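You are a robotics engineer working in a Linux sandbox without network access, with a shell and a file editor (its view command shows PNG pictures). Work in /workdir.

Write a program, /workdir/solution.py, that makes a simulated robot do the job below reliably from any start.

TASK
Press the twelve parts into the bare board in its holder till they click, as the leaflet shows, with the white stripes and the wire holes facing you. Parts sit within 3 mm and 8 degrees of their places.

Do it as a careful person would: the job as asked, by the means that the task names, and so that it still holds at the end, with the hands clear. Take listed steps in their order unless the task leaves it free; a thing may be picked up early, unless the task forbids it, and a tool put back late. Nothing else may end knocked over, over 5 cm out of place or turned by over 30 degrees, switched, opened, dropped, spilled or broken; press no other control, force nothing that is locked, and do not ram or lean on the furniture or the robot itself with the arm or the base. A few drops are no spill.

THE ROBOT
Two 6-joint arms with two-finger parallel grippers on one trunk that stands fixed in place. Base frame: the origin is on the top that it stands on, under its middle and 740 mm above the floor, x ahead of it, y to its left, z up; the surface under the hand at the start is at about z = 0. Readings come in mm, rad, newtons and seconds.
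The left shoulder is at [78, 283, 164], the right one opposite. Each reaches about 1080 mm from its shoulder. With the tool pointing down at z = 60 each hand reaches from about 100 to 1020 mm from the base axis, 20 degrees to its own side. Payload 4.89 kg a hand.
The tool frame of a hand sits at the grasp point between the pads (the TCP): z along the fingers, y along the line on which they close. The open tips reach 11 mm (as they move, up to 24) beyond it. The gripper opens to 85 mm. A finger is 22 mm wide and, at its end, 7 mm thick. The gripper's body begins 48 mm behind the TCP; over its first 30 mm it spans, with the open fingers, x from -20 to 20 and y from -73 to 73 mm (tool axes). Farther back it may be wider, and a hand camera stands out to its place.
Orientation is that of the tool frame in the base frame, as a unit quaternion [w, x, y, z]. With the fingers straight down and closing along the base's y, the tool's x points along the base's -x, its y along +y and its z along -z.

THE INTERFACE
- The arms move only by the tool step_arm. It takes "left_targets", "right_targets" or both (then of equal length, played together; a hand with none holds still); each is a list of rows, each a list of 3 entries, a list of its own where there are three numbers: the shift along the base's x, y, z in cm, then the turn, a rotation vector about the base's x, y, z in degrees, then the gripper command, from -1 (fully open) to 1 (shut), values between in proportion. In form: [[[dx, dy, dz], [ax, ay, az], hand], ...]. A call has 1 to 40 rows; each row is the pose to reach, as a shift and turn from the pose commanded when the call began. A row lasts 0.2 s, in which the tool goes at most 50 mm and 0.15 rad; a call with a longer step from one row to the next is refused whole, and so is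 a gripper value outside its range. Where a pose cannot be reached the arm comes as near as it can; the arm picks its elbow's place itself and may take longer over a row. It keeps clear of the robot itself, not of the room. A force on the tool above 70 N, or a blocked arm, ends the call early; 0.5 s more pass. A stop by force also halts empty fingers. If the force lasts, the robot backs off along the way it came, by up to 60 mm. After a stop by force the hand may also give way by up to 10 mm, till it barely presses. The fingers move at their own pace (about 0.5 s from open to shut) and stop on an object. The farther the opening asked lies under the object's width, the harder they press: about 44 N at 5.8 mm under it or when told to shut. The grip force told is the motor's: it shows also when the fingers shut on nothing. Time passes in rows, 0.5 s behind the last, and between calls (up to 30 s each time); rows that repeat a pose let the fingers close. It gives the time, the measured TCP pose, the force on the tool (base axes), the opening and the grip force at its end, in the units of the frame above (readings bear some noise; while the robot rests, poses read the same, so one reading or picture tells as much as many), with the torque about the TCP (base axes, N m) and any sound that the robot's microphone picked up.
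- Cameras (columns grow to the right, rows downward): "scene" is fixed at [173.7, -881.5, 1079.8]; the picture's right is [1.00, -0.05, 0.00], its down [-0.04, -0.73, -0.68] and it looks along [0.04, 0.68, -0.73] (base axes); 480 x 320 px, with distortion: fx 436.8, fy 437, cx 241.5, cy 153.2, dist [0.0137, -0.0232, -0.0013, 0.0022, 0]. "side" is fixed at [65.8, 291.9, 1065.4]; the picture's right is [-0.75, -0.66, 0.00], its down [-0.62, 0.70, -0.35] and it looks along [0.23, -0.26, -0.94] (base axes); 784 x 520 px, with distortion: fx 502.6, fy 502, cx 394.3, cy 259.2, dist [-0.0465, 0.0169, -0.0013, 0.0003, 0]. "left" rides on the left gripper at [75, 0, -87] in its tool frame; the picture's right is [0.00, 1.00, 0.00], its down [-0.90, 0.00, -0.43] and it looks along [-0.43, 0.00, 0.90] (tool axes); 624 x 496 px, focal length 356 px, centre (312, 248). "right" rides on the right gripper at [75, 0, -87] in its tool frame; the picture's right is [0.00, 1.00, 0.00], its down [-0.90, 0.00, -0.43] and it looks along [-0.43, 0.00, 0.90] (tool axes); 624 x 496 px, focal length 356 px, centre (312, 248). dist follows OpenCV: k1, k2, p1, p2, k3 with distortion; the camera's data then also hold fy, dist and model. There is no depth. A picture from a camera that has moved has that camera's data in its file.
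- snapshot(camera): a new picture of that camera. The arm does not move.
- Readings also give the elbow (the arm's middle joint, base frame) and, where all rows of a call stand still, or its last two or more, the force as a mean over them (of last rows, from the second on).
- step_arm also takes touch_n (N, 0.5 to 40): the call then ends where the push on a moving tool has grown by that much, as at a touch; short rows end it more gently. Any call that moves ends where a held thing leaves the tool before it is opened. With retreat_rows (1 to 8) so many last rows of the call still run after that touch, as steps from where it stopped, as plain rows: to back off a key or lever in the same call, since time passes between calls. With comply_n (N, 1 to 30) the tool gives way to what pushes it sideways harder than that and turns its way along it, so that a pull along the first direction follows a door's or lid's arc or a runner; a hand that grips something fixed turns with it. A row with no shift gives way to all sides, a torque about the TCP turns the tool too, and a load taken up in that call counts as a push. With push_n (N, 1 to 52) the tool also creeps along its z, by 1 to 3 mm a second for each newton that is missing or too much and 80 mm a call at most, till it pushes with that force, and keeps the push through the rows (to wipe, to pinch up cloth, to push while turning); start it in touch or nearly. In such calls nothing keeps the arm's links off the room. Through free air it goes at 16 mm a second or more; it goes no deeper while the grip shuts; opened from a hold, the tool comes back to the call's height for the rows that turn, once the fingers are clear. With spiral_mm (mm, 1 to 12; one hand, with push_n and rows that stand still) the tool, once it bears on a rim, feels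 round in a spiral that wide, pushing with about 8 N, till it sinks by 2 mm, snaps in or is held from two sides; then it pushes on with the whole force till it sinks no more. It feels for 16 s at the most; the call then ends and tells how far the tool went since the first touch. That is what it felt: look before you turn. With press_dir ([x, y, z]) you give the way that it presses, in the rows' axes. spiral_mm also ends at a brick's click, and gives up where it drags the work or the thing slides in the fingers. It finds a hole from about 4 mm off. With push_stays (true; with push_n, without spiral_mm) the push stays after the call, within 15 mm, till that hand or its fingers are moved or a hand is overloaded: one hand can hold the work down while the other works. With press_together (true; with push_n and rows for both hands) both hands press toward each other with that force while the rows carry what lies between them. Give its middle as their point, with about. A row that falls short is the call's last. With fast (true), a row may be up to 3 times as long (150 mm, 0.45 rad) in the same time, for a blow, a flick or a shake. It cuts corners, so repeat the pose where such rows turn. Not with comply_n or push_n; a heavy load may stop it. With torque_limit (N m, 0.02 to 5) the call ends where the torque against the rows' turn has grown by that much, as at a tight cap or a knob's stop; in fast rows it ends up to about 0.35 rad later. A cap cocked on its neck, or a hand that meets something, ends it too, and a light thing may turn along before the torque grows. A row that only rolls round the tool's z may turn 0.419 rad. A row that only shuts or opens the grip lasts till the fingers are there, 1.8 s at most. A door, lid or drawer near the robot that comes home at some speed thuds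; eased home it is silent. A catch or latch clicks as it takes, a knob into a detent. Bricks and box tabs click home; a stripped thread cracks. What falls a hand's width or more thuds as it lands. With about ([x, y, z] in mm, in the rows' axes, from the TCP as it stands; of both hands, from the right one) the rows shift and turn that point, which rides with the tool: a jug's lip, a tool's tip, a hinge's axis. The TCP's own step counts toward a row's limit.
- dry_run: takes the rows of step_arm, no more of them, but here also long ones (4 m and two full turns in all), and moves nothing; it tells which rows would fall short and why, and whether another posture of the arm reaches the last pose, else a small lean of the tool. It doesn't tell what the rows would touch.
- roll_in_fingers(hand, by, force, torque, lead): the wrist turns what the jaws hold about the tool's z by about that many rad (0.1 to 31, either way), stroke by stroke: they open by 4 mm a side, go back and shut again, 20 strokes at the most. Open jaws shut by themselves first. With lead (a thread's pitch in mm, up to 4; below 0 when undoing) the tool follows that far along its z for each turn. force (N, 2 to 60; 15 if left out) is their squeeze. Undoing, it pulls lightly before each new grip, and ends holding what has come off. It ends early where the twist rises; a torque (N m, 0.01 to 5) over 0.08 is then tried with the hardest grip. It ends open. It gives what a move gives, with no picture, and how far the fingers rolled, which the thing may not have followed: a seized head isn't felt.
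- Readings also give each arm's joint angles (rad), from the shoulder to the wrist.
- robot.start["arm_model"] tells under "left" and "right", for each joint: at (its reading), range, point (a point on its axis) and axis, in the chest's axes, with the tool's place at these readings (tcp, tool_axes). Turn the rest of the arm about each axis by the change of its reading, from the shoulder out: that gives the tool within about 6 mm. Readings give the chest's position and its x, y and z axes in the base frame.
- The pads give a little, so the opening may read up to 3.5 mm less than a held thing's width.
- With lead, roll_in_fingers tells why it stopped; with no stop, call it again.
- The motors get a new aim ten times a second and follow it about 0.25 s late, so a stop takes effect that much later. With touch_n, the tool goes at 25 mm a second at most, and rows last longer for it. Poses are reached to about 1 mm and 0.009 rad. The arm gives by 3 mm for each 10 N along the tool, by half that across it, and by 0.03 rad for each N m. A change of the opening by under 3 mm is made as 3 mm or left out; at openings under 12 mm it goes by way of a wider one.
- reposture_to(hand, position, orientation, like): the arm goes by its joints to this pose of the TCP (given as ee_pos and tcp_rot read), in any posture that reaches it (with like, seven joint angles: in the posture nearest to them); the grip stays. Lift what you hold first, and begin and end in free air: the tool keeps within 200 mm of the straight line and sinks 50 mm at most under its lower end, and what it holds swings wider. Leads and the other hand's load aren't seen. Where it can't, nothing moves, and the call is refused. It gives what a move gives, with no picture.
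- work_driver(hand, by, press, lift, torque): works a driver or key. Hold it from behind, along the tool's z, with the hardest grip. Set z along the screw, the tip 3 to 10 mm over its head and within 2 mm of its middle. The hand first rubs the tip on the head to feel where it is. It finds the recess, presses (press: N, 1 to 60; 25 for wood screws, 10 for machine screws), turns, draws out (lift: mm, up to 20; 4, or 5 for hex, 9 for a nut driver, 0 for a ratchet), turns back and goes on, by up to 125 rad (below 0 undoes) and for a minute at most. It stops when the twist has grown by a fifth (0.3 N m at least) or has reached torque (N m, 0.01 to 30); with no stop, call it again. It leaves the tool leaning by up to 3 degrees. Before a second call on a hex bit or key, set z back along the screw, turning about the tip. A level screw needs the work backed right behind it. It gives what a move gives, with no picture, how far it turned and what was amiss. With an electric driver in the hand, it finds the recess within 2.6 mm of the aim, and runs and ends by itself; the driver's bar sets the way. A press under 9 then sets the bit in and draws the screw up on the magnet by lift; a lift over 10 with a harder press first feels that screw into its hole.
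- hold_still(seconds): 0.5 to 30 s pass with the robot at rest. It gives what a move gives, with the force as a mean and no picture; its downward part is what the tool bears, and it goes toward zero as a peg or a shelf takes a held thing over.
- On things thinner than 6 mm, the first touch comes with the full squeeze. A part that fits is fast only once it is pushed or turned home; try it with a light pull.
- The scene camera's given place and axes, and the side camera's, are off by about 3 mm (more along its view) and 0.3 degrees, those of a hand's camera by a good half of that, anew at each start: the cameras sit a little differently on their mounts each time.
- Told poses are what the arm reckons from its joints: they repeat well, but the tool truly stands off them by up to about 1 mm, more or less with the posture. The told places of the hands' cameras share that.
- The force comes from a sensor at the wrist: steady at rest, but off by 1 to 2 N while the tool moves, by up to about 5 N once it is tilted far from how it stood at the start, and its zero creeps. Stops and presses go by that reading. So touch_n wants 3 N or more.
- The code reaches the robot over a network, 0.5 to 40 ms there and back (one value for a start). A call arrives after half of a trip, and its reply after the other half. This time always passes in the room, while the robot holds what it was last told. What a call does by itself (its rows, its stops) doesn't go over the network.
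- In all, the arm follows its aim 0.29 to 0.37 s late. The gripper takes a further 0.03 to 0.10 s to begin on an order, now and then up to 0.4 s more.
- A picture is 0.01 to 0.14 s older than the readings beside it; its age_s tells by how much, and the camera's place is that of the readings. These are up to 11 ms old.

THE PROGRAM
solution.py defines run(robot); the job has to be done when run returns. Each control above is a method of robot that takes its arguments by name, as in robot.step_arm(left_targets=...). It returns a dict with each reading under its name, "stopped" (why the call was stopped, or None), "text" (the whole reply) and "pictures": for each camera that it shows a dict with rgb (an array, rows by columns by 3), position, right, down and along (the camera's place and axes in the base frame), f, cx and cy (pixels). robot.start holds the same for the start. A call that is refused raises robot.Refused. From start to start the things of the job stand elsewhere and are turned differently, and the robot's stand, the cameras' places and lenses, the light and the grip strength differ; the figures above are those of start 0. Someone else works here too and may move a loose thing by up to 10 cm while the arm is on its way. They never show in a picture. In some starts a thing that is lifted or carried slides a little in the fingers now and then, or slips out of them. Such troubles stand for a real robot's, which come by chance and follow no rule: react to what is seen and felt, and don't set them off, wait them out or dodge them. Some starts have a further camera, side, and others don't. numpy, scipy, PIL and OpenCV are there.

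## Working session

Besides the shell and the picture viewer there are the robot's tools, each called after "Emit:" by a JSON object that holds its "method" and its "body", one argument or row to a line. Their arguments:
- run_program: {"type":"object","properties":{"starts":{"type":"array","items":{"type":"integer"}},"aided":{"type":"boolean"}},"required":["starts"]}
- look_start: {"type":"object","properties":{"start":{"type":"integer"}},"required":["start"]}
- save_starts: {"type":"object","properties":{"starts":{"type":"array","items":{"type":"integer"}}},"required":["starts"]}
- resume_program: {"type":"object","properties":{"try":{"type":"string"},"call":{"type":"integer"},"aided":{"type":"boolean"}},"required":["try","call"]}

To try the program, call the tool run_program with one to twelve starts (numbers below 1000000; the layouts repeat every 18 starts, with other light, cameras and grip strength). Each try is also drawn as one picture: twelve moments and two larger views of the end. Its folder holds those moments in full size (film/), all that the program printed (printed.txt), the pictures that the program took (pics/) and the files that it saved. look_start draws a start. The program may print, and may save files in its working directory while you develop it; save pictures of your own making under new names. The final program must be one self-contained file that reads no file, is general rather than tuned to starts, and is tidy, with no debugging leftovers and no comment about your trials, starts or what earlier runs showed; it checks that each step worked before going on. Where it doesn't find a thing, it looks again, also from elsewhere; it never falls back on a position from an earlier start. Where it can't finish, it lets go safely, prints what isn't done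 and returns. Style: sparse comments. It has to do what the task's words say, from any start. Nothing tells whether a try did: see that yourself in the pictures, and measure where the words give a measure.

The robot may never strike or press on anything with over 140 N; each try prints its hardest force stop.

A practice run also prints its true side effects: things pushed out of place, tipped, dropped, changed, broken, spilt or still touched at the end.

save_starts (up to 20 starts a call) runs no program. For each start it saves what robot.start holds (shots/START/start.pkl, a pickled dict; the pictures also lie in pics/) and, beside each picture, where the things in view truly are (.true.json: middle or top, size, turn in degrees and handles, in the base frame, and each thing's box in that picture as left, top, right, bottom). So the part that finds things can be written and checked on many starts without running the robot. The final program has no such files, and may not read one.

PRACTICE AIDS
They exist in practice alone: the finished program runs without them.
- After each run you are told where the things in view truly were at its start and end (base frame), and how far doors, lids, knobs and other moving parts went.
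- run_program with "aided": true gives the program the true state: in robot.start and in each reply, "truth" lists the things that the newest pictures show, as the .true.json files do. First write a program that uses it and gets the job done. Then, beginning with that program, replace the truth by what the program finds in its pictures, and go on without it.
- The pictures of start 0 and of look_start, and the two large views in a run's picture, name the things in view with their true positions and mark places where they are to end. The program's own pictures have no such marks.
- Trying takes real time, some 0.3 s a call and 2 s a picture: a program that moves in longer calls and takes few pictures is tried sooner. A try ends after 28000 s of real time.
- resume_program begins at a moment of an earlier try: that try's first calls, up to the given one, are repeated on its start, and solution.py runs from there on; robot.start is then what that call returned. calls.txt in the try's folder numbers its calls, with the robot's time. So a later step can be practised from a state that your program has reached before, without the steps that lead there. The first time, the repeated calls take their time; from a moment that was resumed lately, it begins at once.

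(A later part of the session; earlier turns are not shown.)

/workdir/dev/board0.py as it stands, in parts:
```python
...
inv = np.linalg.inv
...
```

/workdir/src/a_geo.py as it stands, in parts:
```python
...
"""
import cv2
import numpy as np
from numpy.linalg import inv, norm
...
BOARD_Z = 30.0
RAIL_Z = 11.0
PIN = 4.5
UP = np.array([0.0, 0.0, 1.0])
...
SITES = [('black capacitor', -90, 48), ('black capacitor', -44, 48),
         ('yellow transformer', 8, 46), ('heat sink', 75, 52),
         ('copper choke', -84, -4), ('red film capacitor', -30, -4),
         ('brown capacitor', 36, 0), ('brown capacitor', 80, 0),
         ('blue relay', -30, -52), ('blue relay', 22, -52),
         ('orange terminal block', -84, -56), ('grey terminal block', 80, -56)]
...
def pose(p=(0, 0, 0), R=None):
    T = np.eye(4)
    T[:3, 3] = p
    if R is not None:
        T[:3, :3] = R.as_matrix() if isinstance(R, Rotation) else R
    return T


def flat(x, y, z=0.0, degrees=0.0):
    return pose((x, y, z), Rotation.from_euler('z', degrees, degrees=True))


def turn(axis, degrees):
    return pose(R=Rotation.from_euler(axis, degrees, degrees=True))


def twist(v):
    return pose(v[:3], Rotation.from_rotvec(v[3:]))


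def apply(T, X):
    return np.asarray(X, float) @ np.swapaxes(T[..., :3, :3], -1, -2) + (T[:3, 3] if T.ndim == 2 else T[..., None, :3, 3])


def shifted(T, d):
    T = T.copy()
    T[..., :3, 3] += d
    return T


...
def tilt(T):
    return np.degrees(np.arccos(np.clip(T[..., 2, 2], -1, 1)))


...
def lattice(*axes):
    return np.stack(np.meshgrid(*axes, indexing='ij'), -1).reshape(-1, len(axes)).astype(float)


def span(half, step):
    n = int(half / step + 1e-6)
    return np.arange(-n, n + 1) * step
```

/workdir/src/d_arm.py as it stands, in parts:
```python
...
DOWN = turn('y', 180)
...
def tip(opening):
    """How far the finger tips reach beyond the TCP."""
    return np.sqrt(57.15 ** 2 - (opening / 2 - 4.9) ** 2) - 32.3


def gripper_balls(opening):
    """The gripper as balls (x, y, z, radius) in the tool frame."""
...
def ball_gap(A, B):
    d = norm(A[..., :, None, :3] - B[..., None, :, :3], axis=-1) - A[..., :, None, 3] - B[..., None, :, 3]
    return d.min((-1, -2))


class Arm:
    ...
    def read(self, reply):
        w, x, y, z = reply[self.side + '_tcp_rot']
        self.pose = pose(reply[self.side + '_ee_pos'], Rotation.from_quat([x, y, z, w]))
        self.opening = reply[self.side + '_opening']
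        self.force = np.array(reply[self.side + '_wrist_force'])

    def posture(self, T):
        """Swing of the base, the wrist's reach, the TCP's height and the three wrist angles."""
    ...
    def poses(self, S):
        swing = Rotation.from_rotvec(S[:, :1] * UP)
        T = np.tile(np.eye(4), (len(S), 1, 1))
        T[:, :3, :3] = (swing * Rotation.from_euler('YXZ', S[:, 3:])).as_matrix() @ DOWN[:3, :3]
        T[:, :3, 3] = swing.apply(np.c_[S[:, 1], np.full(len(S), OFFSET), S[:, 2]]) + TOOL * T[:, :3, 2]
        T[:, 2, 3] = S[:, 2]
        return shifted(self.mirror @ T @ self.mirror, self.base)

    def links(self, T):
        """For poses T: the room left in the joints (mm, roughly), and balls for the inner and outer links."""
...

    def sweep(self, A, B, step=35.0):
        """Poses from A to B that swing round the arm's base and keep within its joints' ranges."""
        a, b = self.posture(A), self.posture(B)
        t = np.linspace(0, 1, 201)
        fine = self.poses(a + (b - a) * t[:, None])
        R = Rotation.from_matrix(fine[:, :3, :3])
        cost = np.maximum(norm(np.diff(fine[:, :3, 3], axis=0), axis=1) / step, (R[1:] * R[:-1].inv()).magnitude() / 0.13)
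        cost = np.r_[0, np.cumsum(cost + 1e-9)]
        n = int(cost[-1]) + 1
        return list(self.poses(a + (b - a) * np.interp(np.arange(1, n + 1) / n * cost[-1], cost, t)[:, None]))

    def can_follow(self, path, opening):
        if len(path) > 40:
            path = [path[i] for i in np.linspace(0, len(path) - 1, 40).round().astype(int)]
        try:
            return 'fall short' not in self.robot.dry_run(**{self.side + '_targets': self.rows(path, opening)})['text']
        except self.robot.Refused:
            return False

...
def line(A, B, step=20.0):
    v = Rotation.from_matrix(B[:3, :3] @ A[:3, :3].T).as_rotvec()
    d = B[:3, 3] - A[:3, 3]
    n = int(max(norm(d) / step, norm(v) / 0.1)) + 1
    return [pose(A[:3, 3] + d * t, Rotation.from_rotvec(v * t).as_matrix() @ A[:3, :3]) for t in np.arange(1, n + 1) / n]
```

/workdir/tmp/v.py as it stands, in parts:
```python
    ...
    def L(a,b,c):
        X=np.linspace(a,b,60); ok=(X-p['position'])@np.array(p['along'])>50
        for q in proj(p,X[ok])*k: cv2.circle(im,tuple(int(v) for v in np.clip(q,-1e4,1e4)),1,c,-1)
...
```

View /workdir/tmp/a.png

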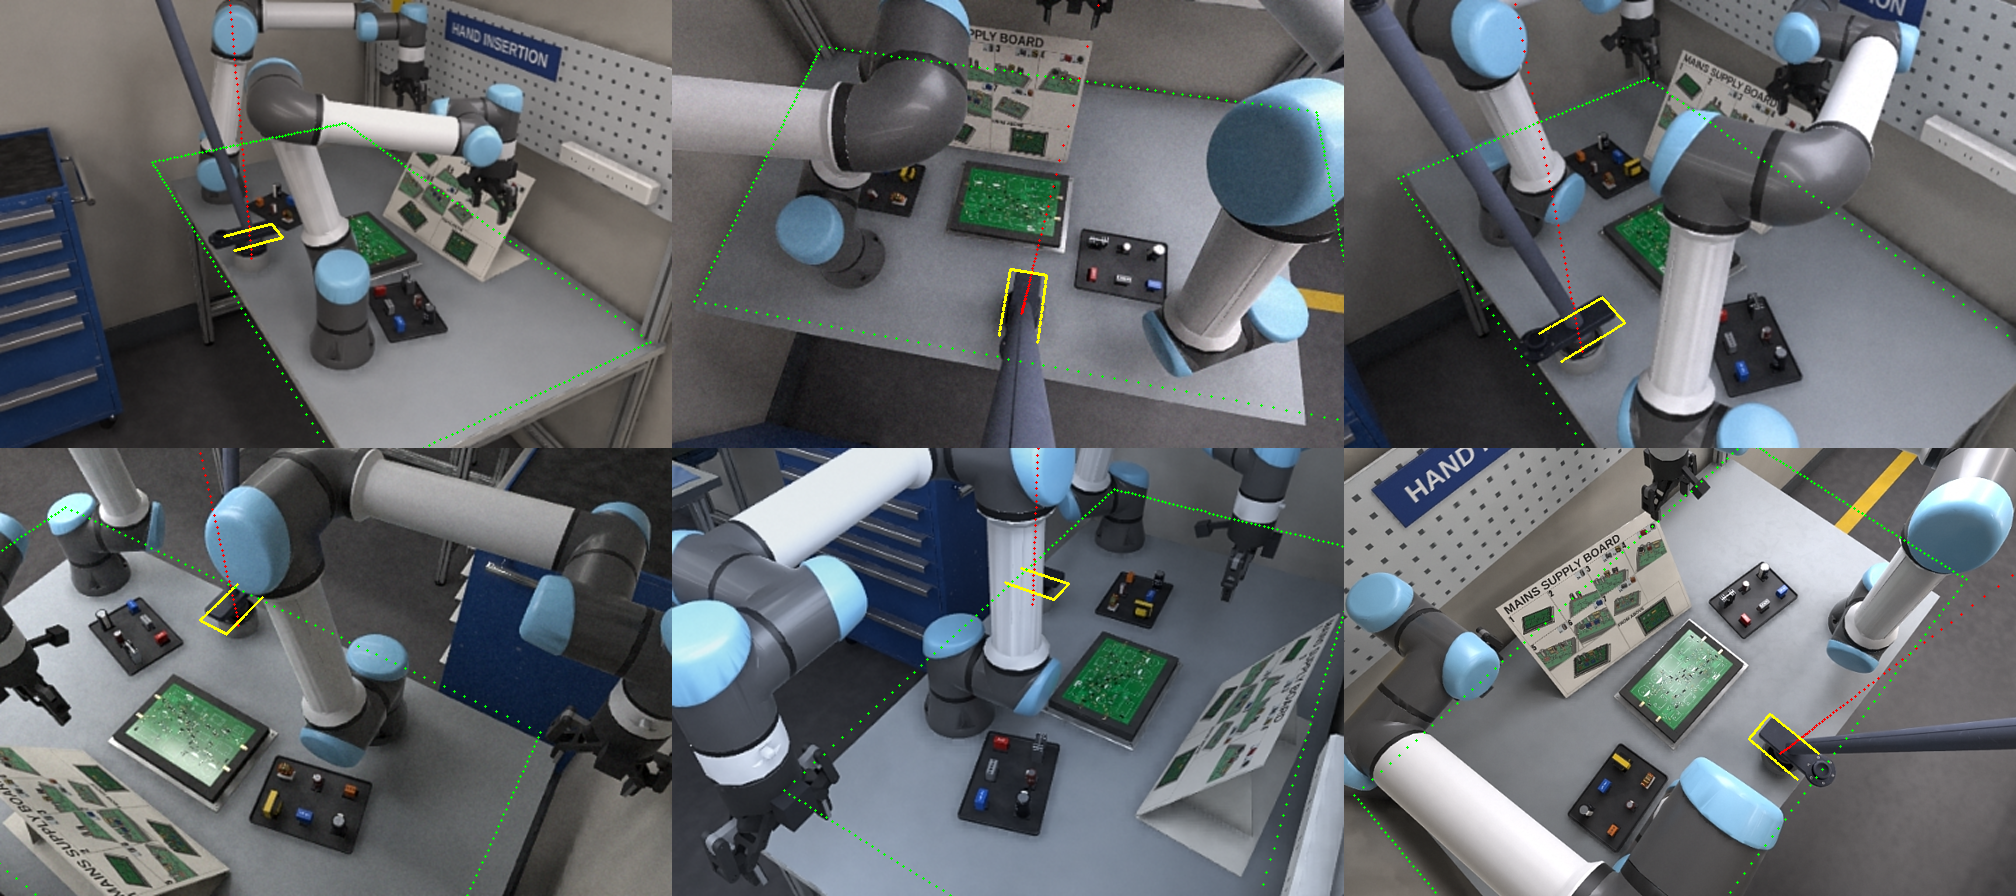

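```bash
cd /workdir && cat > src/b_parts.py <<'E'

# ---------------------------------------------------------------- the parts


class Kind:
    """A sort of part. `faces` gives, for a grip along x and along y: width, half length, bottom and top."""

    def __init__(self, size, pins, faces=None, keyed=False, rounded=False):
        self.size, self.keyed, self.rounded = np.array(size, float), keyed, rounded
        w, d, h = size
        self.faces = faces or [(w, d / 2, 0, h), (d, w / 2, 0, h)]
        self.pins = np.unique(lattice([-pins[0], pins[0]], [-pins[1], pins[1]], [0]) + 0.0, axis=0)
        self.middle = np.array([0, 0, h / 2])


KINDS = {
    'black capacitor': Kind((27, 27, 45), (5, 0), [(27, 2, 1, 44)] * 2, keyed=True, rounded=True),
    'brown capacitor': Kind((18, 18, 28), (4, 0), [(18, 2, 1, 27)] * 2, keyed=True, rounded=True),
    'yellow transformer': Kind((42, 34, 36), (15, 12), [(42, 8.5, 0, 36), (34, 11, 8, 31)]),
    'heat sink': Kind((42, 20, 38), (15, 0)),
    'copper choke': Kind((32, 20, 35), (12, 6), [(30, 7.5, 15, 24), (15, 12, 8, 32)]),
    'red film capacitor': Kind((27, 13, 21), (11, 0)),
    'blue relay': Kind((29, 16, 24), (11, 5)),
    'orange terminal block': Kind((20, 14, 22), (6.6, 0), keyed=True),
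    'grey terminal block': Kind((33, 14, 22), (13.2, 0), keyed=True)}
HOLES = np.vstack([KINDS[name].pins + [x, y, 0] for name, x, y in SITES])
E
cat > src/c_view.py <<'E'

# ---------------------------------------------------------------- pictures


class View:
    """A picture from a hand's camera."""

    def __init__(self, picture, arm):
        self.rgb, self.focal, self.arm = picture['rgb'], picture['f'], arm
        self.centre = np.array([picture['cx'], picture['cy']])
        axes = Rotation.from_matrix(np.array([picture['right'], picture['down'], picture['along']]).T)
        self.told = pose(picture['position'], axes)
        self.tool, self.opening = arm.pose, arm.opening

    @property
    def camera(self):
        return self.told @ self.arm.mount

    def project(self, X, camera=None):
        c = apply(inv(self.camera if camera is None else camera), X)
        return c[..., :2] / np.maximum(c[..., 2:], 1e-3) * self.focal + self.centre

    def plan(self, T, half_x, half_y, step):
        """The picture as it would lie in the plane of T, and that plane's coordinates."""
        U, V = np.meshgrid(span(half_x, step), span(half_y, step))
        q = self.project(apply(T, np.stack([U, V, 0 * U], -1))).astype(np.float32)
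        return cv2.remap(self.rgb, q[..., 0], q[..., 1], cv2.INTER_CUBIC).astype(np.float32), U, V


# ---------------------------------------------------------------- the board


def ring_score(view, T, half_x, half_y, step):
    """How much each place in the plane of T looks like a plated hole."""
    image, U, V = view.plan(T, half_x + 2.8, half_y + 2.8, step)
    r = np.hypot(*np.meshgrid(span(2.8, step), span(2.8, step)))
    ring = cv2.GaussianBlur(np.select([r < 1.3, r < 2.2], [0, 1], 0.3).astype(np.float32), (0, 0), 0.34 / step)
    n = len(ring) // 2
    return cv2.matchTemplate(image @ np.float32([0.5, 0.2, 0.3]), ring, cv2.TM_CCOEFF_NORMED), U[n:-n, n:-n], V[n:-n, n:-n]


def find_holes(view, board, reach):
    holes, pixels = [], []
    for hole in HOLES:
        T = board @ pose(hole)
        m, U, V = ring_score(view, T, reach, reach, 0.2)
        j, i = np.unravel_index(m.argmax(), m.shape)
        if m[j, i] > 0.8 and 0 < i < m.shape[1] - 1 and 0 < j < m.shape[0] - 1:
            du = 0.1 * (m[j, i - 1] - m[j, i + 1]) / (m[j, i - 1] - 2 * m[j, i] + m[j, i + 1])
            dv = 0.1 * (m[j - 1, i] - m[j + 1, i]) / (m[j - 1, i] - 2 * m[j, i] + m[j + 1, i])
            holes.append(hole)
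            pixels.append(view.project(apply(T, [U[j, i] + du, V[j, i] + dv, 0])))
    return np.reshape(holes, (-1, 3)), np.reshape(pixels, (-1, 2))


def green_patch(views):
    """The middle of the largest green area at the board's height."""
    green = 0
    for view in views:
        image, U, V = view.plan(flat(300, 0, BOARD_Z), 300, 600, 2.0)
        r, g, b = image.transpose(2, 0, 1)
        green = green | ((g > 1.25 * r + 5) & (g > 1.15 * b + 5)).astype(np.uint8)
    green = cv2.morphologyEx(green, cv2.MORPH_CLOSE, np.ones((5, 5)))
    cover = cv2.blur(green.astype(np.float32), (75, 115), borderType=cv2.BORDER_CONSTANT)
    best = cover > cover.max() - 0.02
    return np.array([300 + U[best].mean(), V[best].mean(), BOARD_Z]) if cover.max() > 0.25 else None


def match_board(view, near):
    """The board's pose from the pattern of its holes, or None."""
    m, U, V = ring_score(view, pose(near), 170, 200, 0.4)
    peak = (m > 0.75) & (m >= cv2.dilate(m, np.ones((9, 9))))
    rings = np.c_[U[peak], V[peak]] + near[:2]
    best, board = 11, None
    for yaw in range(0, 360 if len(rings) else 0):
        votes = (rings[:, None] - apply(turn('z', yaw), HOLES)[:, :2]).reshape(-1, 2)
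        count = cKDTree(votes).query_ball_point(votes, 2.5, return_length=True)
        if count.max() > best:
            best = count.max()
            board = flat(*votes[norm(votes - votes[count.argmax()], axis=1) < 2.5].mean(0), BOARD_Z, yaw)
    return board


def calibrate(views, boards):
    """The board's pose and the error of the camera's mount, from views of one hand turned different ways."""
    seen = [find_holes(view, board, 2.5) for view, board in zip(views, boards)]
    scale = np.array([1, 1, 1, 1 / 300, 1 / 300, 1 / 300])

    def misfit(x):
        board = boards[0] @ flat(x[0], x[1], 0, x[2] / 2)
        terms = [x[3:6] / 2, x[6:9] / 1.5, x[9:] / 0.15]
        for view, (holes, pixels), own in zip(views, seen, x[9:].reshape(-1, 6)):
            terms.append((view.project(apply(board, holes), view.told @ twist((x[3:9] + own) * scale)) - pixels).ravel() / 0.15)
        return np.concatenate(terms)

    x = least_squares(misfit, np.zeros(9 + 6 * len(views)), loss='soft_l1').x
    return boards[0] @ flat(x[0], x[1], 0, x[2] / 2), twist(x[3:9] * scale)
E
cat > src/e_bench.py <<'E'


# ---------------------------------------------------------------- planning

SLACK = 11.0
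BACK = pose((0, 0, -36))
Box = namedtuple('Box', 'pose half corner', defaults=[0.0])
Plan = namedtuple('Plan', 'cost arm grasp width goal')


def box_gap(balls, boxes):
    """The least distance of each set of balls from the boxes and the bench top."""
    gap = balls[..., 2] - balls[..., 3]
    low, high = (balls[..., :3] - balls[..., 3:]).reshape(-1, 3).min(0), (balls[..., :3] + balls[..., 3:]).reshape(-1, 3).max(0)
    for T, half, corner in boxes:
        if norm(np.clip(T[:3, 3], low, high) - T[:3, 3]) < norm(half) + 40:
            q = abs((balls[..., :3] - T[:3, 3]) @ T[:3, :3]) - half + [corner, corner, 0]
            out = np.maximum(q, 0)
            side = np.hypot(out[..., 0], out[..., 1]) + np.minimum(np.maximum(q[..., 0], q[..., 1]), 0) - corner
            d = np.hypot(np.maximum(side, 0), out[..., 2]) + np.minimum(np.maximum(side, q[..., 2]), 0)
            gap = np.minimum(gap, d - balls[..., 3])
    return gap.min(-1)


def placed(T, balls):
    X = apply(T, balls[:, :3])
    return np.concatenate([X, np.broadcast_to(balls[:, 3:], X.shape[:-1] + (1,))], -1)


@cache
def grasps(kind):
    """Tool poses in the part's frame, the widths that they grip, and how poorly they hold."""
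    across, back = lattice(span(10, 1), np.arange(0.5, 37)).T
    found = []
    for yaw in range(0, 360, 15 if kind.rounded else 90):
        width, half, low, high = kind.faces[yaw % 180 == 0]
        heights = np.unique(np.maximum([high - 8, high - 14, high - 22], (low + high) / 2 - 2))
        for lean, height, reach in lattice(np.arange(-150, 151, 10), heights, [2, 6, 10]):
            T = pose((0, 0, height)) @ turn('y', lean) @ DOWN
            u, _, z = apply(T, np.c_[across, 0 * across, reach - back]).T
            on = (abs(u) <= half) & (z >= low) & (z <= high)
            hold = min(on.sum() / min(2 * half + 1, 14), 20)
            if hold >= 8:
                found.append((turn('z', yaw) @ T @ pose((0, 0, reach - tip(width))), width,
                              (20 - hold) ** 2 / 20 + abs(u[on].mean()) * 0.7))
    return tuple(np.array(column) for column in zip(*found))


class Part:
    def __init__(self, name, T):
        self.name, self.kind, self.pose, self.home = name, KINDS[name], T, T
        self.state = 'loose'

    def box(self, T=None):
        half = (self.kind.size + [0, 0, PIN]) / 2
        return Box((self.pose if T is None else T) @ pose((0, 0, half[2] - PIN)), half, half[0] * self.kind.rounded)

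    def balls(self):
        half = self.kind.size / 2 - 4
        return np.c_[lattice([-half[0], half[0]], [-half[1], half[1]], [0, half[2] + 2, 2 * half[2] + 4]), np.full(12, 4.5)]


class Bench:
    """What stands where, and how the arms get round it."""

    def __init__(self, arms):
        self.arms, self.parts, self.trays = arms, [], []
        self.board = self.leaflet = None

    def boxes(self, but=None):
        boxes = [Box(pose((-10, 0, 40)), (95, 45, 42)), Box(turn('y', -15) @ pose((0, 0, 600)), (30, 25, 600)),
                 Box(pose((800, 0, 500)), (100, 1500, 500))]
        if self.leaflet is None:
            boxes.append(Box(pose((600, 0, 135)), (170, 700, 135)))
        else:
            boxes.append(Box(self.leaflet @ pose((0, -96, 0)) @ turn('x', -27) @ pose((0, 45, 148)), (220, 55, 155)))
        if self.board is not None:
            boxes += [Box(self.board @ pose((0, 0, -15)), (136, 96, 15)), Box(self.board @ pose((0, 0, -27)), (152, 98, 3))]
            boxes += [Box(self.board @ pose((x, 0, 0)), (10, 45, 4)) for x in (-119, 119)]
        boxes += [Box(T, (105, 75, RAIL_Z)) for T in self.trays]
        return boxes + [part.box() for part in self.parts if part is not but and part.state in ('loose', 'seated')]

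    def arm_room(self, arm, T):
        """How far the arm keeps from its joints' limits, itself, the other arm and the things around."""
        room, inner, middle, outer = arm.links(T)
        hand = placed(T, gripper_balls(50)[-6:])
        moving = np.concatenate([outer, hand], 1)
        other = self.arms[arm is self.arms[0]]
        there = np.concatenate([*other.links(other.pose[None])[1:], placed(other.pose[None], gripper_balls(85)[::3])], 1)
        return np.min([room, ball_gap(inner, moving) - 22, ball_gap(middle, hand) - 22,
                       ball_gap(np.concatenate([middle, moving], 1), there) - 30,
                       box_gap(np.concatenate([middle, outer], 1), self.boxes()) - 20], 0)

    def hand_room(self, T, widths, boxes):
        """How far the fingers, shut and open, keep from things at poses T and on the way up from there."""
        room = np.zeros(len(T))
        for width in np.unique(widths):
            at = T[widths == width]
            balls = placed(at, gripper_balls(width + SLACK))
            room[widths == width] = np.min([box_gap(placed(at, gripper_balls(width)[:15] * [1, s, 1, 1]), boxes) for s in (1, -1)] +
                                           [box_gap(balls + [0, 0, up, 0], boxes) for up in (0, 12, 30)], 0)
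        return room

    def plans(self, part, start, goals, limit=6):
        """The best ways to take a part from `start` to one of the poses `goals`."""
        G, widths, weak = grasps(part.kind)
        boxes = self.boxes(but=part)
        keep = (start @ G)[:, 2, 2] < -0.45
        keep &= np.any([(goal @ G)[:, 2, 2] < -0.45 for goal in goals], 0)
        if not keep.any():
            return []
        G, widths, weak = G[keep], widths[keep], weak[keep]

        def strain(T):
            room = self.hand_room(T, widths, boxes)
            lean, roll = 180 - tilt(T), abs(T[:, 2, 1])
            cost = (lean / 16) ** 2 + 2.5 * np.maximum(4 - room, 0) ** 2 + 30 * roll
            cost[(room < 0.8) | (lean > 63) | (roll > 0.45)] = np.inf
            costs = np.full((2, len(T)), np.inf)
            ok = np.isfinite(cost)
            for k, arm in enumerate(self.arms if ok.any() else []):
                room = np.min([self.arm_room(arm, S) for S in (T[ok], T[ok] @ BACK, shifted(T[ok], 60 * UP))], 0)
                costs[k, ok] = np.where(room < 0, np.inf, cost[ok] + (np.maximum(30 - room, 0) / 15) ** 2)
            return costs

        taking = strain(start @ G) + weak
        found = []
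        for goal in goals if np.isfinite(taking).any() else []:
            cost = taking + strain(goal @ G)
            for k, i in zip(*np.unravel_index(np.argsort(cost, axis=None)[:limit], cost.shape)):
                if np.isfinite(cost[k, i]):
                    found.append(Plan(cost[k, i], self.arms[k], G[i], widths[i], goal))
        return sorted(found, key=lambda plan: plan.cost)

    def route(self, arm, start, goal, opening, load=None):
        """A free path up from `start`, across, and down to `goal`; `load` is a part in the hand."""
        balls = gripper_balls(opening)
        if load is not None:
            balls = np.vstack([balls, placed(inv(load.grasp), load.balls())])
        boxes = self.boxes(but=load)
        ends = np.array([start, goal])
        lowest = placed(ends, balls)[..., 2] - balls[:, 3]
        free = min(10, box_gap(placed(ends, balls), boxes).min() - 0.5)
        for floor in (45, 65, 92, 130, 200, 290):
            a, b = (shifted(T, UP * max(floor - z.min(), 0)) for T, z in zip(ends, lowest))
            for out in (0, 70, -70):
                across = np.array(arm.sweep(a, b, out))
                path = np.array(line(start, a) + [a] + list(across) + [b] + line(b, goal))
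                fine = np.array([a, *arm.sweep(a, b, out, 10)])
                if (box_gap(placed(fine, balls), boxes).min() > 11 and box_gap(placed(path, balls), boxes).min() > free
                        and self.arm_room(arm, path).min() > min(0, self.arm_room(arm, start[None])[0] - 5)):
                    return list(path)
        return None
E
python - <<'E'
s=open('/workdir/src/a_geo.py').read()
s=s.replace("import cv2\n","from collections import namedtuple\nfrom functools import cache\n\nimport cv2\n")
open('/workdir/src/a_geo.py','w').write(s)
s=open('/workdir/src/d_arm.py').read()
old=s[s.index("    def sweep("):s.index("    def can_follow")]
new='''    def sweep(self, A, B, out=0.0, step=35.0):
        """Poses from A to B that swing round the arm's base, reaching `out` farther on the way."""
        a, b = self.posture(A), self.posture(B)

        def at(t):
            return self.poses(a + np.outer(t, b - a) + np.outer(np.sin(np.pi * t), [0, out, 0, 0, 0, 0]))

        t = np.linspace(0, 1, 101)
        fine = at(t)
        R = Rotation.from_matrix(fine[:, :3, :3])
        way = np.maximum(norm(np.diff(fine[:, :3, 3], axis=0), axis=1), 260 * (R[1:] * R[:-1].inv()).magnitude())
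        way = np.r_[0, np.cumsum(way + 1e-9)]
        return list(at(np.interp(np.linspace(0, way[-1], int(way[-1] / step) + 2)[1:], way, t)))

'''
s=s.replace(old,new)
open('/workdir/src/d_arm.py','w').write(s)
E
cat > dev/aid.py <<'E'
import pickle, time, json
np.set_printoptions(precision=2, suppress=True, linewidth=170)
def true_pose(t):
    return flat(*t['centre'][:2], RAIL_Z if abs(t['foot_top_z'][0] - 6.5) < 1.1 else t['foot_top_z'][0] + PIN, t['yaw'])
def fill(bench, truth):
    bench.parts = [Part(t['name'], true_pose(t)) for t in truth if t['name'] in KINDS]
    bench.trays = [flat(*t['centre'][:2], 0, t['yaw']) for t in truth if 'tray' in t['name']]
    bench.leaflet = [flat(*t['centre'][:2], 0, t['yaw']) for t in truth if 'leaflet' in t['name']][0]
def all_truth(s):
    import glob
    out = []
    for f in sorted(glob.glob(f'/workdir/shots/{s}/pics/*.true.json')):
        for t in json.load(open(f))['things']:
            if not any(u['name'] == t['name'] and u['centre'] == t['centre'] for u in out): out.append(t)
    return out
E
cat > dev/load.py <<'E'
import glob
for _f in sorted(glob.glob('/workdir/src/*.py')): exec(compile(open(_f).read(), _f, 'exec'))
exec(open('/workdir/dev/aid.py').read())
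def save(n,im): cv2.imwrite('/workdir/tmp/'+n+'.png',im[...,::-1] if im.ndim==3 else im)
def grid(ims,n):
    ims=list(ims)
    while len(ims)%n: ims.append(ims[0]*0)
    return np.vstack([np.hstack(ims[i:i+n]) for i in range(0,len(ims),n)])
E
python - <<'E'
exec(open('/workdir/dev/load.py').read())
# board place from the fixed cameras
for s in range(18):
    d=pickle.load(open(f'/workdir/shots/{s}/start.pkl','rb')); T=all_truth(s)
    class A: mount=np.eye(4); pose=None; opening=85
    vs=[View(p,A) for k,p in d['pictures'].items() if k in('scene','side')]
    print(s,len(T),[green_patch([v]) for v in vs],[(t['centre'][:2],t['yaw']) for t in T if t['name']=='leaflet'])
E
```

```text
0 15 [array([309.89, -10.47,  30.  ]), array([307.85,  21.23,  30.  ])] [([563.0, 30.0], -99.0)]
1 14 [array([322.15, -96.06,  30.  ]), array([310.08, -77.77,  30.  ])] [([574.0, -151.0], -83.0)]
2 14 [array([267.5 , -26.11,  30.  ]), array([261.92, -27.75,  30.  ])] [([528.0, 22.0], -94.0)]
3 15 [array([309.89,  23.14,  30.  ]), array([311.2,  25. ,  30. ])] [([554.0, 8.0], -83.0)]
4 13 [array([308.86,  15.89,  30.  ]), array([310.83,   6.67,  30.  ])] [([560.0, 71.0], -97.0)]
5 14 [array([307.89,  19.14,  30.  ]), array([311.11,  21.44,  30.  ])] [([599.0, -3.0], -89.0)]
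6 14 [array([262.43,  72.05,  30.  ]), array([253.91,  69.55,  30.  ])] [([501.0, 153.0], -91.0)]
7 15 [None, array([308.12, 123.15,  30.  ])] [([555.0, 84.0], -95.0)]
8 14 [array([313.93,  22.5 ,  30.  ]), array([314.16,  20.88,  30.  ])] [([577.0, 1.0], -91.0)]
9 14 [array([ 345.24, -107.03,   30.  ]), array([312.48, -78.57,  30.  ])] [([559.0, -131.0], -94.0)]
10 15 [array([311., 121.,  30.]), array([309.06, 119.65,  30.  ])] [([570.0, 50.0], -94.0)]
11 14 [array([ 308., -173.,   30.]), None] [([588.0, -267.0], -95.0)]
12 13 [array([309. ,  18.8,  30. ]), array([311.  ,  19.33,  30.  ])] [([571.0, -88.0], -98.0)]
13 14 [array([313.  , 116.36,  30.  ]), array([313.74, 123.16,  30.  ])] [([602.0, 108.0], -88.0)]
14 14 [array([285.04, 152.1 ,  30.  ]), array([323.38, 118.38,  30.  ])] [([582.0, 244.0], -84.0)]
15 15 [array([293.18,  59.61,  30.  ]), array([352.14,  45.93,  30.  ])] [([577.0, -57.0], -81.0)]
16 12 [array([213.09,  75.6 ,  30.  ]), array([207.2 ,  71.87,  30.  ])] [([501.0, 80.0], -96.0)]
17 14 [array([287.86, 115.14,  30.  ]), array([313.  , 124.22,  30.  ])] [([567.0, 144.0], -94.0)]
```

```bash
cd /workdir && cat >> dev/aid.py <<'E'
TRAYS = {0:((231,337,7),(320,-293,-9)),1:((189,224,18),(257,-375,-11)),2:((289,309,-24),(249,-324,-13)),3:((303,353,17),(269,-291,25)),4:((309,353,-14),(279,-319,22)),5:((335,320,15),(228,-302,-16)),6:((260,417,-2),(149,-216,-1)),7:((327,413,5),(220,-207,30)),8:((303,324,25),(325,-279,12)),9:((218,246,6),(322,-406,-4)),10:((354,455,-9),(178,-201,10)),11:((221,152,4),(246,-516,17)),12:((242,331,23),(204,-277,-2)),13:((324,416,5),(192,-201,-29)),14:((358,461,1),(274,-186,-23)),15:((261,357,-5),(327,-316,-4)),16:((254,407,13),(206,-250,8)),17:((298,416,14),(165,-193,-16))}
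BOARDS = [(310,20),(310,-80),(260,-30),(310,20),(310,20),(310,20),(260,70),(310,120),(310,20),(310,-80),(310,120),(310,-180),(310,20),(310,120),(310,120),(310,20),(210,70),(310,120)]
GRID = [{'black': (-68, 38, 0), 'blue': (0, 38, 0), 'yellow': (68, 38, 90), 'orange': (-68, -38, 0), 'brown': (0, -38, 90), 'copper': (68, -38, 0)},
        {'heat': (-68, 38, 0), 'brown': (0, 38, 0), 'black': (68, 38, -90), 'red': (-68, -38, 90), 'grey': (0, -38, 0), 'blue': (68, -38, 0)}]
FULL = {n.split()[0]: n for n in KINDS}
def layout(bench, s):
    bench.trays = [flat(x, y, 0, a - 90) for x, y, a in TRAYS[s]]
    bench.parts = [Part(FULL[k], T @ flat(g[0], g[1], RAIL_Z, g[2])) for T, G in zip(bench.trays, GRID) for k, g in G.items()]
    bench.board = flat(*BOARDS[s], BOARD_Z, -90)
    bench.leaflet = [flat(*t['centre'][:2], 0, t['yaw']) for t in all_truth(s) if 'leaflet' in t['name']][0]
def park_pose(arm): return pose((400, 1.15 * arm.base[1], 330)) @ DOWN
E
cat > tmp/t.py <<'E'
exec(open('/workdir/dev/load.py').read())
class R: start=pickle.load(open('shots/3/start.pkl','rb'))
arms=[Arm(R,s) for s in('left','right')]
for a in arms: a.pose=park_pose(a)
for s in range(18):
    b=Bench(arms); layout(b,s); t=time.time(); out=[]
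    for name,x,y in SITES:
        site=b.board@pose((x,y,0)); goals=[site] if KINDS[name].keyed else [site,site@turn('z',180)]
        c=[(pl,p) for p in b.parts if p.name==name and p.state=='loose' for pl in b.plans(p,p.pose,goals)[:1]]
        if not c: out.append(name[:3]+' NONE'); continue
        pl,p=min(c,key=lambda c:c[0].cost); p.grasp=pl.grasp
        r1=b.route(pl.arm,pl.arm.pose,p.pose@pl.grasp@BACK,pl.width+SLACK)
        r2=b.route(pl.arm,shifted(p.pose@pl.grasp,8*UP),shifted(pl.goal@pl.grasp,16*UP),pl.width,p)
        out.append('%s %s w%d l%d c%.0f %s/%s'%(name[:3],pl.arm.side[0],pl.width,round(180-tilt(pl.grasp)),pl.cost,r1 and len(r1),r2 and len(r2)))
        p.pose=pl.goal; p.state='seated'
    print(s,'%.1fs'%(time.time()-t),' | '.join(out),flush=True)
E
python tmp/t.py
```

```text
0 25.2s bla r w27 l0 c0 13/23 | bla r w27 l10 c1 None/20 | yel l w34 l10 c1 14/22 | hea r w20 l0 c0 15/11 | cop l w15 l10 c3 17/13 | red r w13 l0 c0 27/19 | bro r w18 l0 c0 19/16 | bro l w18 l20 c5 25/24 | blu r w29 l10 c1 36/14 | blu l w16 l0 c3 32/18 | ora l w20 l30 c10 29/53 | gre r w14 l10 c1 15/13
1 24.0s bla r w27 l10 c1 29/21 | bla l w27 l20 c3 21/21 | yel l w34 l0 c0 17/24 | hea l w20 l0 c0 30/12 | cop l w15 l0 c0 19/13 | red r w13 l20 c5 14/16 | bro l w18 l0 c1 None/15 | bro l w18 l10 c1 18/24 | blu l w16 l10 c1 16/14 | blu l w29 l10 c6 None/17 | ora l w14 l20 c5 19/14 | gre r w33 l20 c6 29/56
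2 23.3s bla l w27 l0 c0 19/14 | bla r w27 l10 c1 28/20 | yel l w34 l0 c0 15/18 | hea r w20 l0 c0 14/10 | cop l w15 l20 c4 19/14 | red r w13 l10 c2 26/18 | bro l w18 l10 c1 34/15 | bro l w18 l10 c2 14/23 | blu l w16 l0 c0 19/19 | blu l w29 l20 c9 None/20 | ora l w20 l10 c2 25/51 | gre r w14 l20 c6 18/12
3 23.8s bla r w27 l0 c0 13/19 | bla l w27 l10 c1 22/21 | yel l w34 l0 c0 13/23 | hea r w20 l0 c0 19/12 | cop l w15 l0 c0 18/13 | red r w13 l10 c1 16/21 | bro l w18 l0 c0 30/15 | bro l w18 l10 c2 26/24 | blu l w16 l0 c0 14/17 | blu l w29 l10 c3 35/16 | ora l w20 l20 c5 30/54 | gre r w33 l10 c4 25/49
4 24.0s bla l w27 l0 c0 18/14 | bla r w27 l0 c0 23/19 | yel l w34 l0 c0 14/19 | hea r w20 l0 c0 15/13 | cop l w15 l20 c4 15/13 | red r w13 l10 c2 25/40 | bro l w18 l0 c0 30/16 | bro r w18 l10 c1 39/22 | blu l w16 l0 c0 18/16 | blu l w29 l10 c4 36/17 | ora l w20 l10 c2 26/52 | gre r w33 l10 c5 25/49
5 23.4s bla l w27 l0 c0 22/16 | bla l w27 l10 c2 36/21 | yel l w34 l0 c0 14/23 | hea r w20 l0 c0 15/13 | cop l w15 l0 c0 15/12 | red r w13 l10 c2 26/16 | bro r w18 l0 c1 32/23 | bro r w18 l10 c1 14/15 | blu l w16 l0 c0 14/16 | blu r w29 l30 c12 30/33 | ora r w14 l10 c2 32/15 | gre r w14 l20 c5 19/13
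6 23.5s bla l w27 l10 c1 30/54 | bla r w27 l10 c4 24/19 | yel r w34 l0 c0 None/21 | hea r w20 l0 c0 19/13 | cop l w30 l20 c9 28/54 | red r w13 l0 c0 20/17 | bro r w18 l10 c1 17/15 | bro r w18 l10 c4 None/None | blu l w29 l10 c1 28/56 | blu r w16 l30 c8 19/32 | ora l w20 l20 c6 28/56 | gre r w14 l10 c3 19/12
7 24.8s bla l w27 l0 c0 21/16 | bla r w27 l0 c0 15/18 | yel l w34 l0 c0 13/22 | hea r w20 l0 c0 18/14 | cop r w15 l0 c0 32/11 | red r w13 l0 c1 19/21 | bro r w18 l0 c0 17/16 | bro l w18 l10 c1 29/23 | blu l w16 l0 c0 16/16 | blu r w29 l10 c4 24/50 | ora l w20 l10 c2 12/16 | gre r w33 l10 c2 17/13
8 25.7s bla r w27 l0 c0 13/19 | bla l w27 l10 c1 23/20 | yel l w34 l0 c0 14/24 | hea r w20 l0 c0 15/10 | cop l w15 l0 c0 15/12 | red r w13 l0 c0 16/21 | bro l w18 l0 c0 28/15 | bro l w18 l10 c1 23/24 | blu l w16 l0 c0 13/16 | blu l w16 l0 c0 31/18 | ora r w20 l10 c4 35/13 | gre r w14 l10 c1 18/13
9 24.8s bla r w27 l0 c0 18/22 | bla l w27 l10 c1 14/21 | yel l w34 l0 c0 17/22 | hea r w20 l0 c0 16/11 | cop l w15 l0 c0 18/13 | red l w13 l0 c1 33/43 | bro r w18 l0 c0 12/16 | bro l w18 l10 c2 17/23 | blu l w29 l10 c1 15/14 | blu r w29 l10 c2 28/55 | ora l w14 l30 c8 17/15 | gre l w14 l0 c1 33/15
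10 25.2s bla l w27 l0 c0 11/17 | bla r w27 l10 c1 15/19 | yel l w34 l0 c0 12/20 | hea r w20 l0 c0 19/14 | cop r w15 l10 c1 33/13 | red r w13 l0 c0 29/18 | bro r w18 l0 c1 29/16 | bro l w18 l10 c1 25/23 | blu l w16 l0 c0 17/17 | blu r w16 l30 c8 19/33 | ora l w14 l0 c0 17/15 | gre r w14 l10 c2 19/13
11 25.7s bla r w27 l0 c0 12/21 | bla l w27 l0 c0 16/21 | yel l w34 l0 c0 19/22 | hea r w42 l10 c2 26/27 | cop l w15 l0 c0 20/14 | red l w13 l20 c6 None/None | bro l w18 l0 c0 19/22 | bro r w18 l10 c1 31/52 | blu l w16 l0 c0 17/14 | blu r w16 l10 c1 14/29 | ora l w14 l10 c1 18/15 | gre r w33 l30 c9 13/16
12 25.6s bla r w27 l10 c2 33/17 | bla r w27 l10 c2 26/20 | yel l w34 l0 c0 14/24 | hea r w20 l0 c0 16/12 | cop l w15 l10 c1 16/12 | red r w13 l10 c2 17/17 | bro r w18 l10 c1 15/16 | bro l w18 l20 c4 25/24 | blu l w29 l10 c2 13/14 | blu r w29 l30 c11 29/31 | ora l w20 l30 c12 31/57 | gre r w14 l20 c6 18/12
13 25.0s bla l w27 l0 c0 21/16 | bla r w27 l20 c3 17/23 | yel l w34 l0 c0 13/22 | hea r w20 l0 c0 20/13 | cop r w15 l0 c0 33/12 | red l w13 l0 c0 26/15 | bro r w18 l10 c1 26/17 | bro l w18 l10 c1 29/23 | blu l w16 l0 c0 16/16 | blu r w16 l20 c4 20/35 | ora l w20 l10 c2 29/55 | gre r w14 l10 c1 19/12
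14 25.3s bla l w27 l0 c0 18/17 | bla r w27 l0 c0 15/21 | yel l w34 l0 c0 12/21 | hea l w20 l0 c0 25/11 | cop l w15 l0 c1 16/13 | red l w13 l0 c0 25/16 | bro r w18 l0 c0 16/16 | bro l w18 l10 c1 22/23 | blu l w16 l0 c0 16/17 | blu r w16 l10 c1 16/15 | ora l w14 l0 c0 16/15 | gre r w14 l0 c0 17/12
15 24.9s bla r w27 l0 c0 12/21 | bla l w27 l10 c1 21/21 | yel l w34 l0 c0 14/21 | hea r w20 l0 c0 17/11 | cop l w15 l20 c5 16/14 | red r w13 l0 c0 15/19 | bro r w18 l0 c0 26/55 | bro l w18 l20 c4 27/24 | blu r w16 l0 c0 31/14 | blu l w16 l0 c1 35/16 | ora r w20 l10 c5 None/15 | gre l w14 l0 c1 30/13
16 26.0s bla l w27 l10 c1 31/54 | bla r w27 l10 c1 14/19 | yel r w34 l0 c0 None/23 | hea r w20 l0 c0 17/11 | cop l w15 l20 c5 18/13 | red r w13 l10 c1 18/20 | bro r w18 l10 c1 23/53 | bro r w18 l20 c5 None/24 | blu l w29 l10 c1 30/58 | blu r w29 l20 c8 27/53 | ora l w20 l20 c8 30/58 | gre r w14 l20 c4 17/13
17 25.8s bla l w27 l0 c0 32/54 | bla r w27 l10 c2 24/21 | yel l w34 l0 c0 12/23 | hea r w20 l0 c0 18/14 | cop l w15 l10 c2 18/12 | red l w13 l0 c0 27/15 | bro r w18 l10 c1 28/17 | bro r w18 l10 c1 36/23 | blu l w16 l0 c0 14/14 | blu r w16 l20 c4 19/31 | ora l w20 l20 c5 13/16 | gre r w14 l10 c1 19/13
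```

```bash
cd /workdir && python - <<'E'
s=open('/workdir/src/d_arm.py').read()
old=s[s.index("    def sweep("):s.index("    def can_follow")]
new='''    def sweep(self, A, B, reach=0.0, step=35.0):
        """Poses from A to B that swing round the arm's base, with the wrist at least `reach` out on the way."""
        S = self.posture(np.array([A, A, B, B]))
        S[1:3, 1] = np.maximum(S[1:3, 1], reach)

        def at(t):
            return self.poses(np.stack([np.interp(t, range(4), joint) for joint in S.T], 1))

        t = np.linspace(0, 3, 151)
        fine = at(t)
        R = Rotation.from_matrix(fine[:, :3, :3])
        way = np.maximum(norm(np.diff(fine[:, :3, 3], axis=0), axis=1), 260 * (R[1:] * R[:-1].inv()).magnitude())
        way = np.r_[0, np.cumsum(way + 1e-9)]
        return list(at(np.interp(np.linspace(0, way[-1], int(way[-1] / step) + 2)[1:], way, t)))

'''
s=s.replace(old,new)
open('/workdir/src/d_arm.py','w').write(s)
s=open('/workdir/src/e_bench.py').read()
old=s[s.index("        for floor in (45"):]
new='''        tight = min(0, self.arm_room(arm, ends).min() - 5)
        for floor in (45, 65, 92, 130, 200, 290):
            a, b = (shifted(T, UP * max(floor - z.min(), 0)) for T, z in zip(ends, lowest))
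            upright = np.array(line(start, a, 8) + line(b, goal, 8))
            if box_gap(placed(upright, balls), boxes).min() < free or self.arm_room(arm, upright).min() < tight:
                continue
            for reach in (0, 270, 340):
                across = np.array([a, *arm.sweep(a, b, reach, 12)])
                if box_gap(placed(across, balls), boxes).min() > 11 and self.arm_room(arm, across).min() > tight:
                    return line(start, a) + [a] + arm.sweep(a, b, reach) + [b] + line(b, goal)
        return None
'''
s=s.replace(old,new)
s=s.replace('''            cost = taking + strain(goal @ G)
''','''            cost = taking + strain(goal @ G)
            for k, arm in enumerate(self.arms):
                way = abs(arm.posture(goal @ G) - arm.posture(start @ G))
                cost[k] += np.maximum(way[:, 3:].max(1), 2 * way[:, 0])
''')
open('/workdir/src/e_bench.py','w').write(s)
E
sed -i 's/for s in range(18):/for s in (0,1,2,6,11,15,16):/' tmp/t.py; python tmp/t.py
```

```text
0 27.5s bla r w27 l10 c2 None/17 | bla l w27 l10 c2 None/21 | yel l w34 l0 c2 14/22 | hea l w20 l0 c0 34/11 | cop l w15 l10 c4 17/13 | red r w13 l0 c1 16/22 | bro l w18 l0 c1 41/18 | bro l w18 l20 c7 25/24 | blu r w29 l10 c2 None/16 | blu l w16 l0 c4 40/18 | ora l w20 l30 c15 29/55 | gre l w33 l10 c3 39/14
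1 25.8s bla l w27 l10 c3 None/21 | bla l w27 l20 c4 15/20 | yel r w34 l0 c1 27/24 | hea l w20 l0 c0 None/12 | cop l w15 l0 c0 19/13 | red r w27 l20 c7 18/21 | bro l w18 l0 c1 None/15 | bro l w18 l10 c3 18/24 | blu l w16 l10 c2 19/16 | blu l w29 l10 c7 None/17 | ora l w14 l20 c6 19/14 | gre l w33 l20 c7 None/12
2 24.8s bla r w27 l10 c1 None/16 | bla l w27 l10 c3 None/21 | yel r w34 l0 c1 40/18 | hea l w20 l0 c0 40/10 | cop l w15 l20 c5 19/14 | red r w13 l10 c4 26/20 | bro l w18 l10 c2 None/15 | bro l w18 l10 c4 14/23 | blu r w16 l0 c1 41/19 | blu l w29 l20 c10 None/23 | ora r w20 l0 c4 None/17 | gre r w14 l20 c7 18/14
6 23.0s bla l w27 l10 c3 12/19 | bla r w27 l10 c5 22/19 | yel r w34 l0 c1 None/21 | hea r w20 l0 c0 19/13 | cop l w30 l20 c11 28/31 | red r w13 l0 c2 20/17 | bro r w18 l10 c2 17/15 | bro r w18 l10 c5 None/None | blu r w16 l10 c3 None/19 | blu r w16 l20 c11 18/16 | ora l w20 l20 c8 13/18 | gre r w14 l10 c3 19/12
11 23.0s bla l w27 l0 c1 25/15 | bla r w27 l0 c3 12/19 | yel r w34 l0 c1 28/22 | hea l w42 l0 c3 None/14 | cop l w15 l0 c0 20/14 | red l w13 l20 c9 None/17 | bro l w18 l0 c2 19/22 | bro r w18 l10 c3 12/15 | blu r w16 l0 c1 27/18 | blu r w16 l10 c5 14/31 | ora l w14 l10 c2 18/15 | gre r w33 l30 c11 13/16
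15 22.3s bla r w27 l10 c2 None/17 | bla r w27 l0 c2 12/20 | yel l w34 l0 c2 14/21 | hea l w20 l0 c0 39/11 | cop l w15 l20 c5 16/14 | red r w13 l0 c1 15/22 | bro l w18 l0 c1 None/18 | bro l w18 l20 c6 25/24 | blu r w16 l0 c0 None/18 | blu l w16 l0 c2 None/18 | ora r w20 l10 c6 None/15 | gre l w14 l0 c2 None/15
16 26.6s bla r w27 l10 c3 14/20 | bla l w27 l10 c4 12/21 | yel r w34 l0 c2 None/23 | hea r w20 l0 c1 17/11 | cop l w15 l20 c6 18/13 | red r w13 l10 c3 18/20 | bro r w18 l10 c2 16/18 | bro r w18 l20 c7 None/27 | blu r w16 l10 c2 None/23 | blu r w29 l20 c12 27/32 | ora l w20 l30 c13 13/19 | gre r w14 l20 c5 17/15
```

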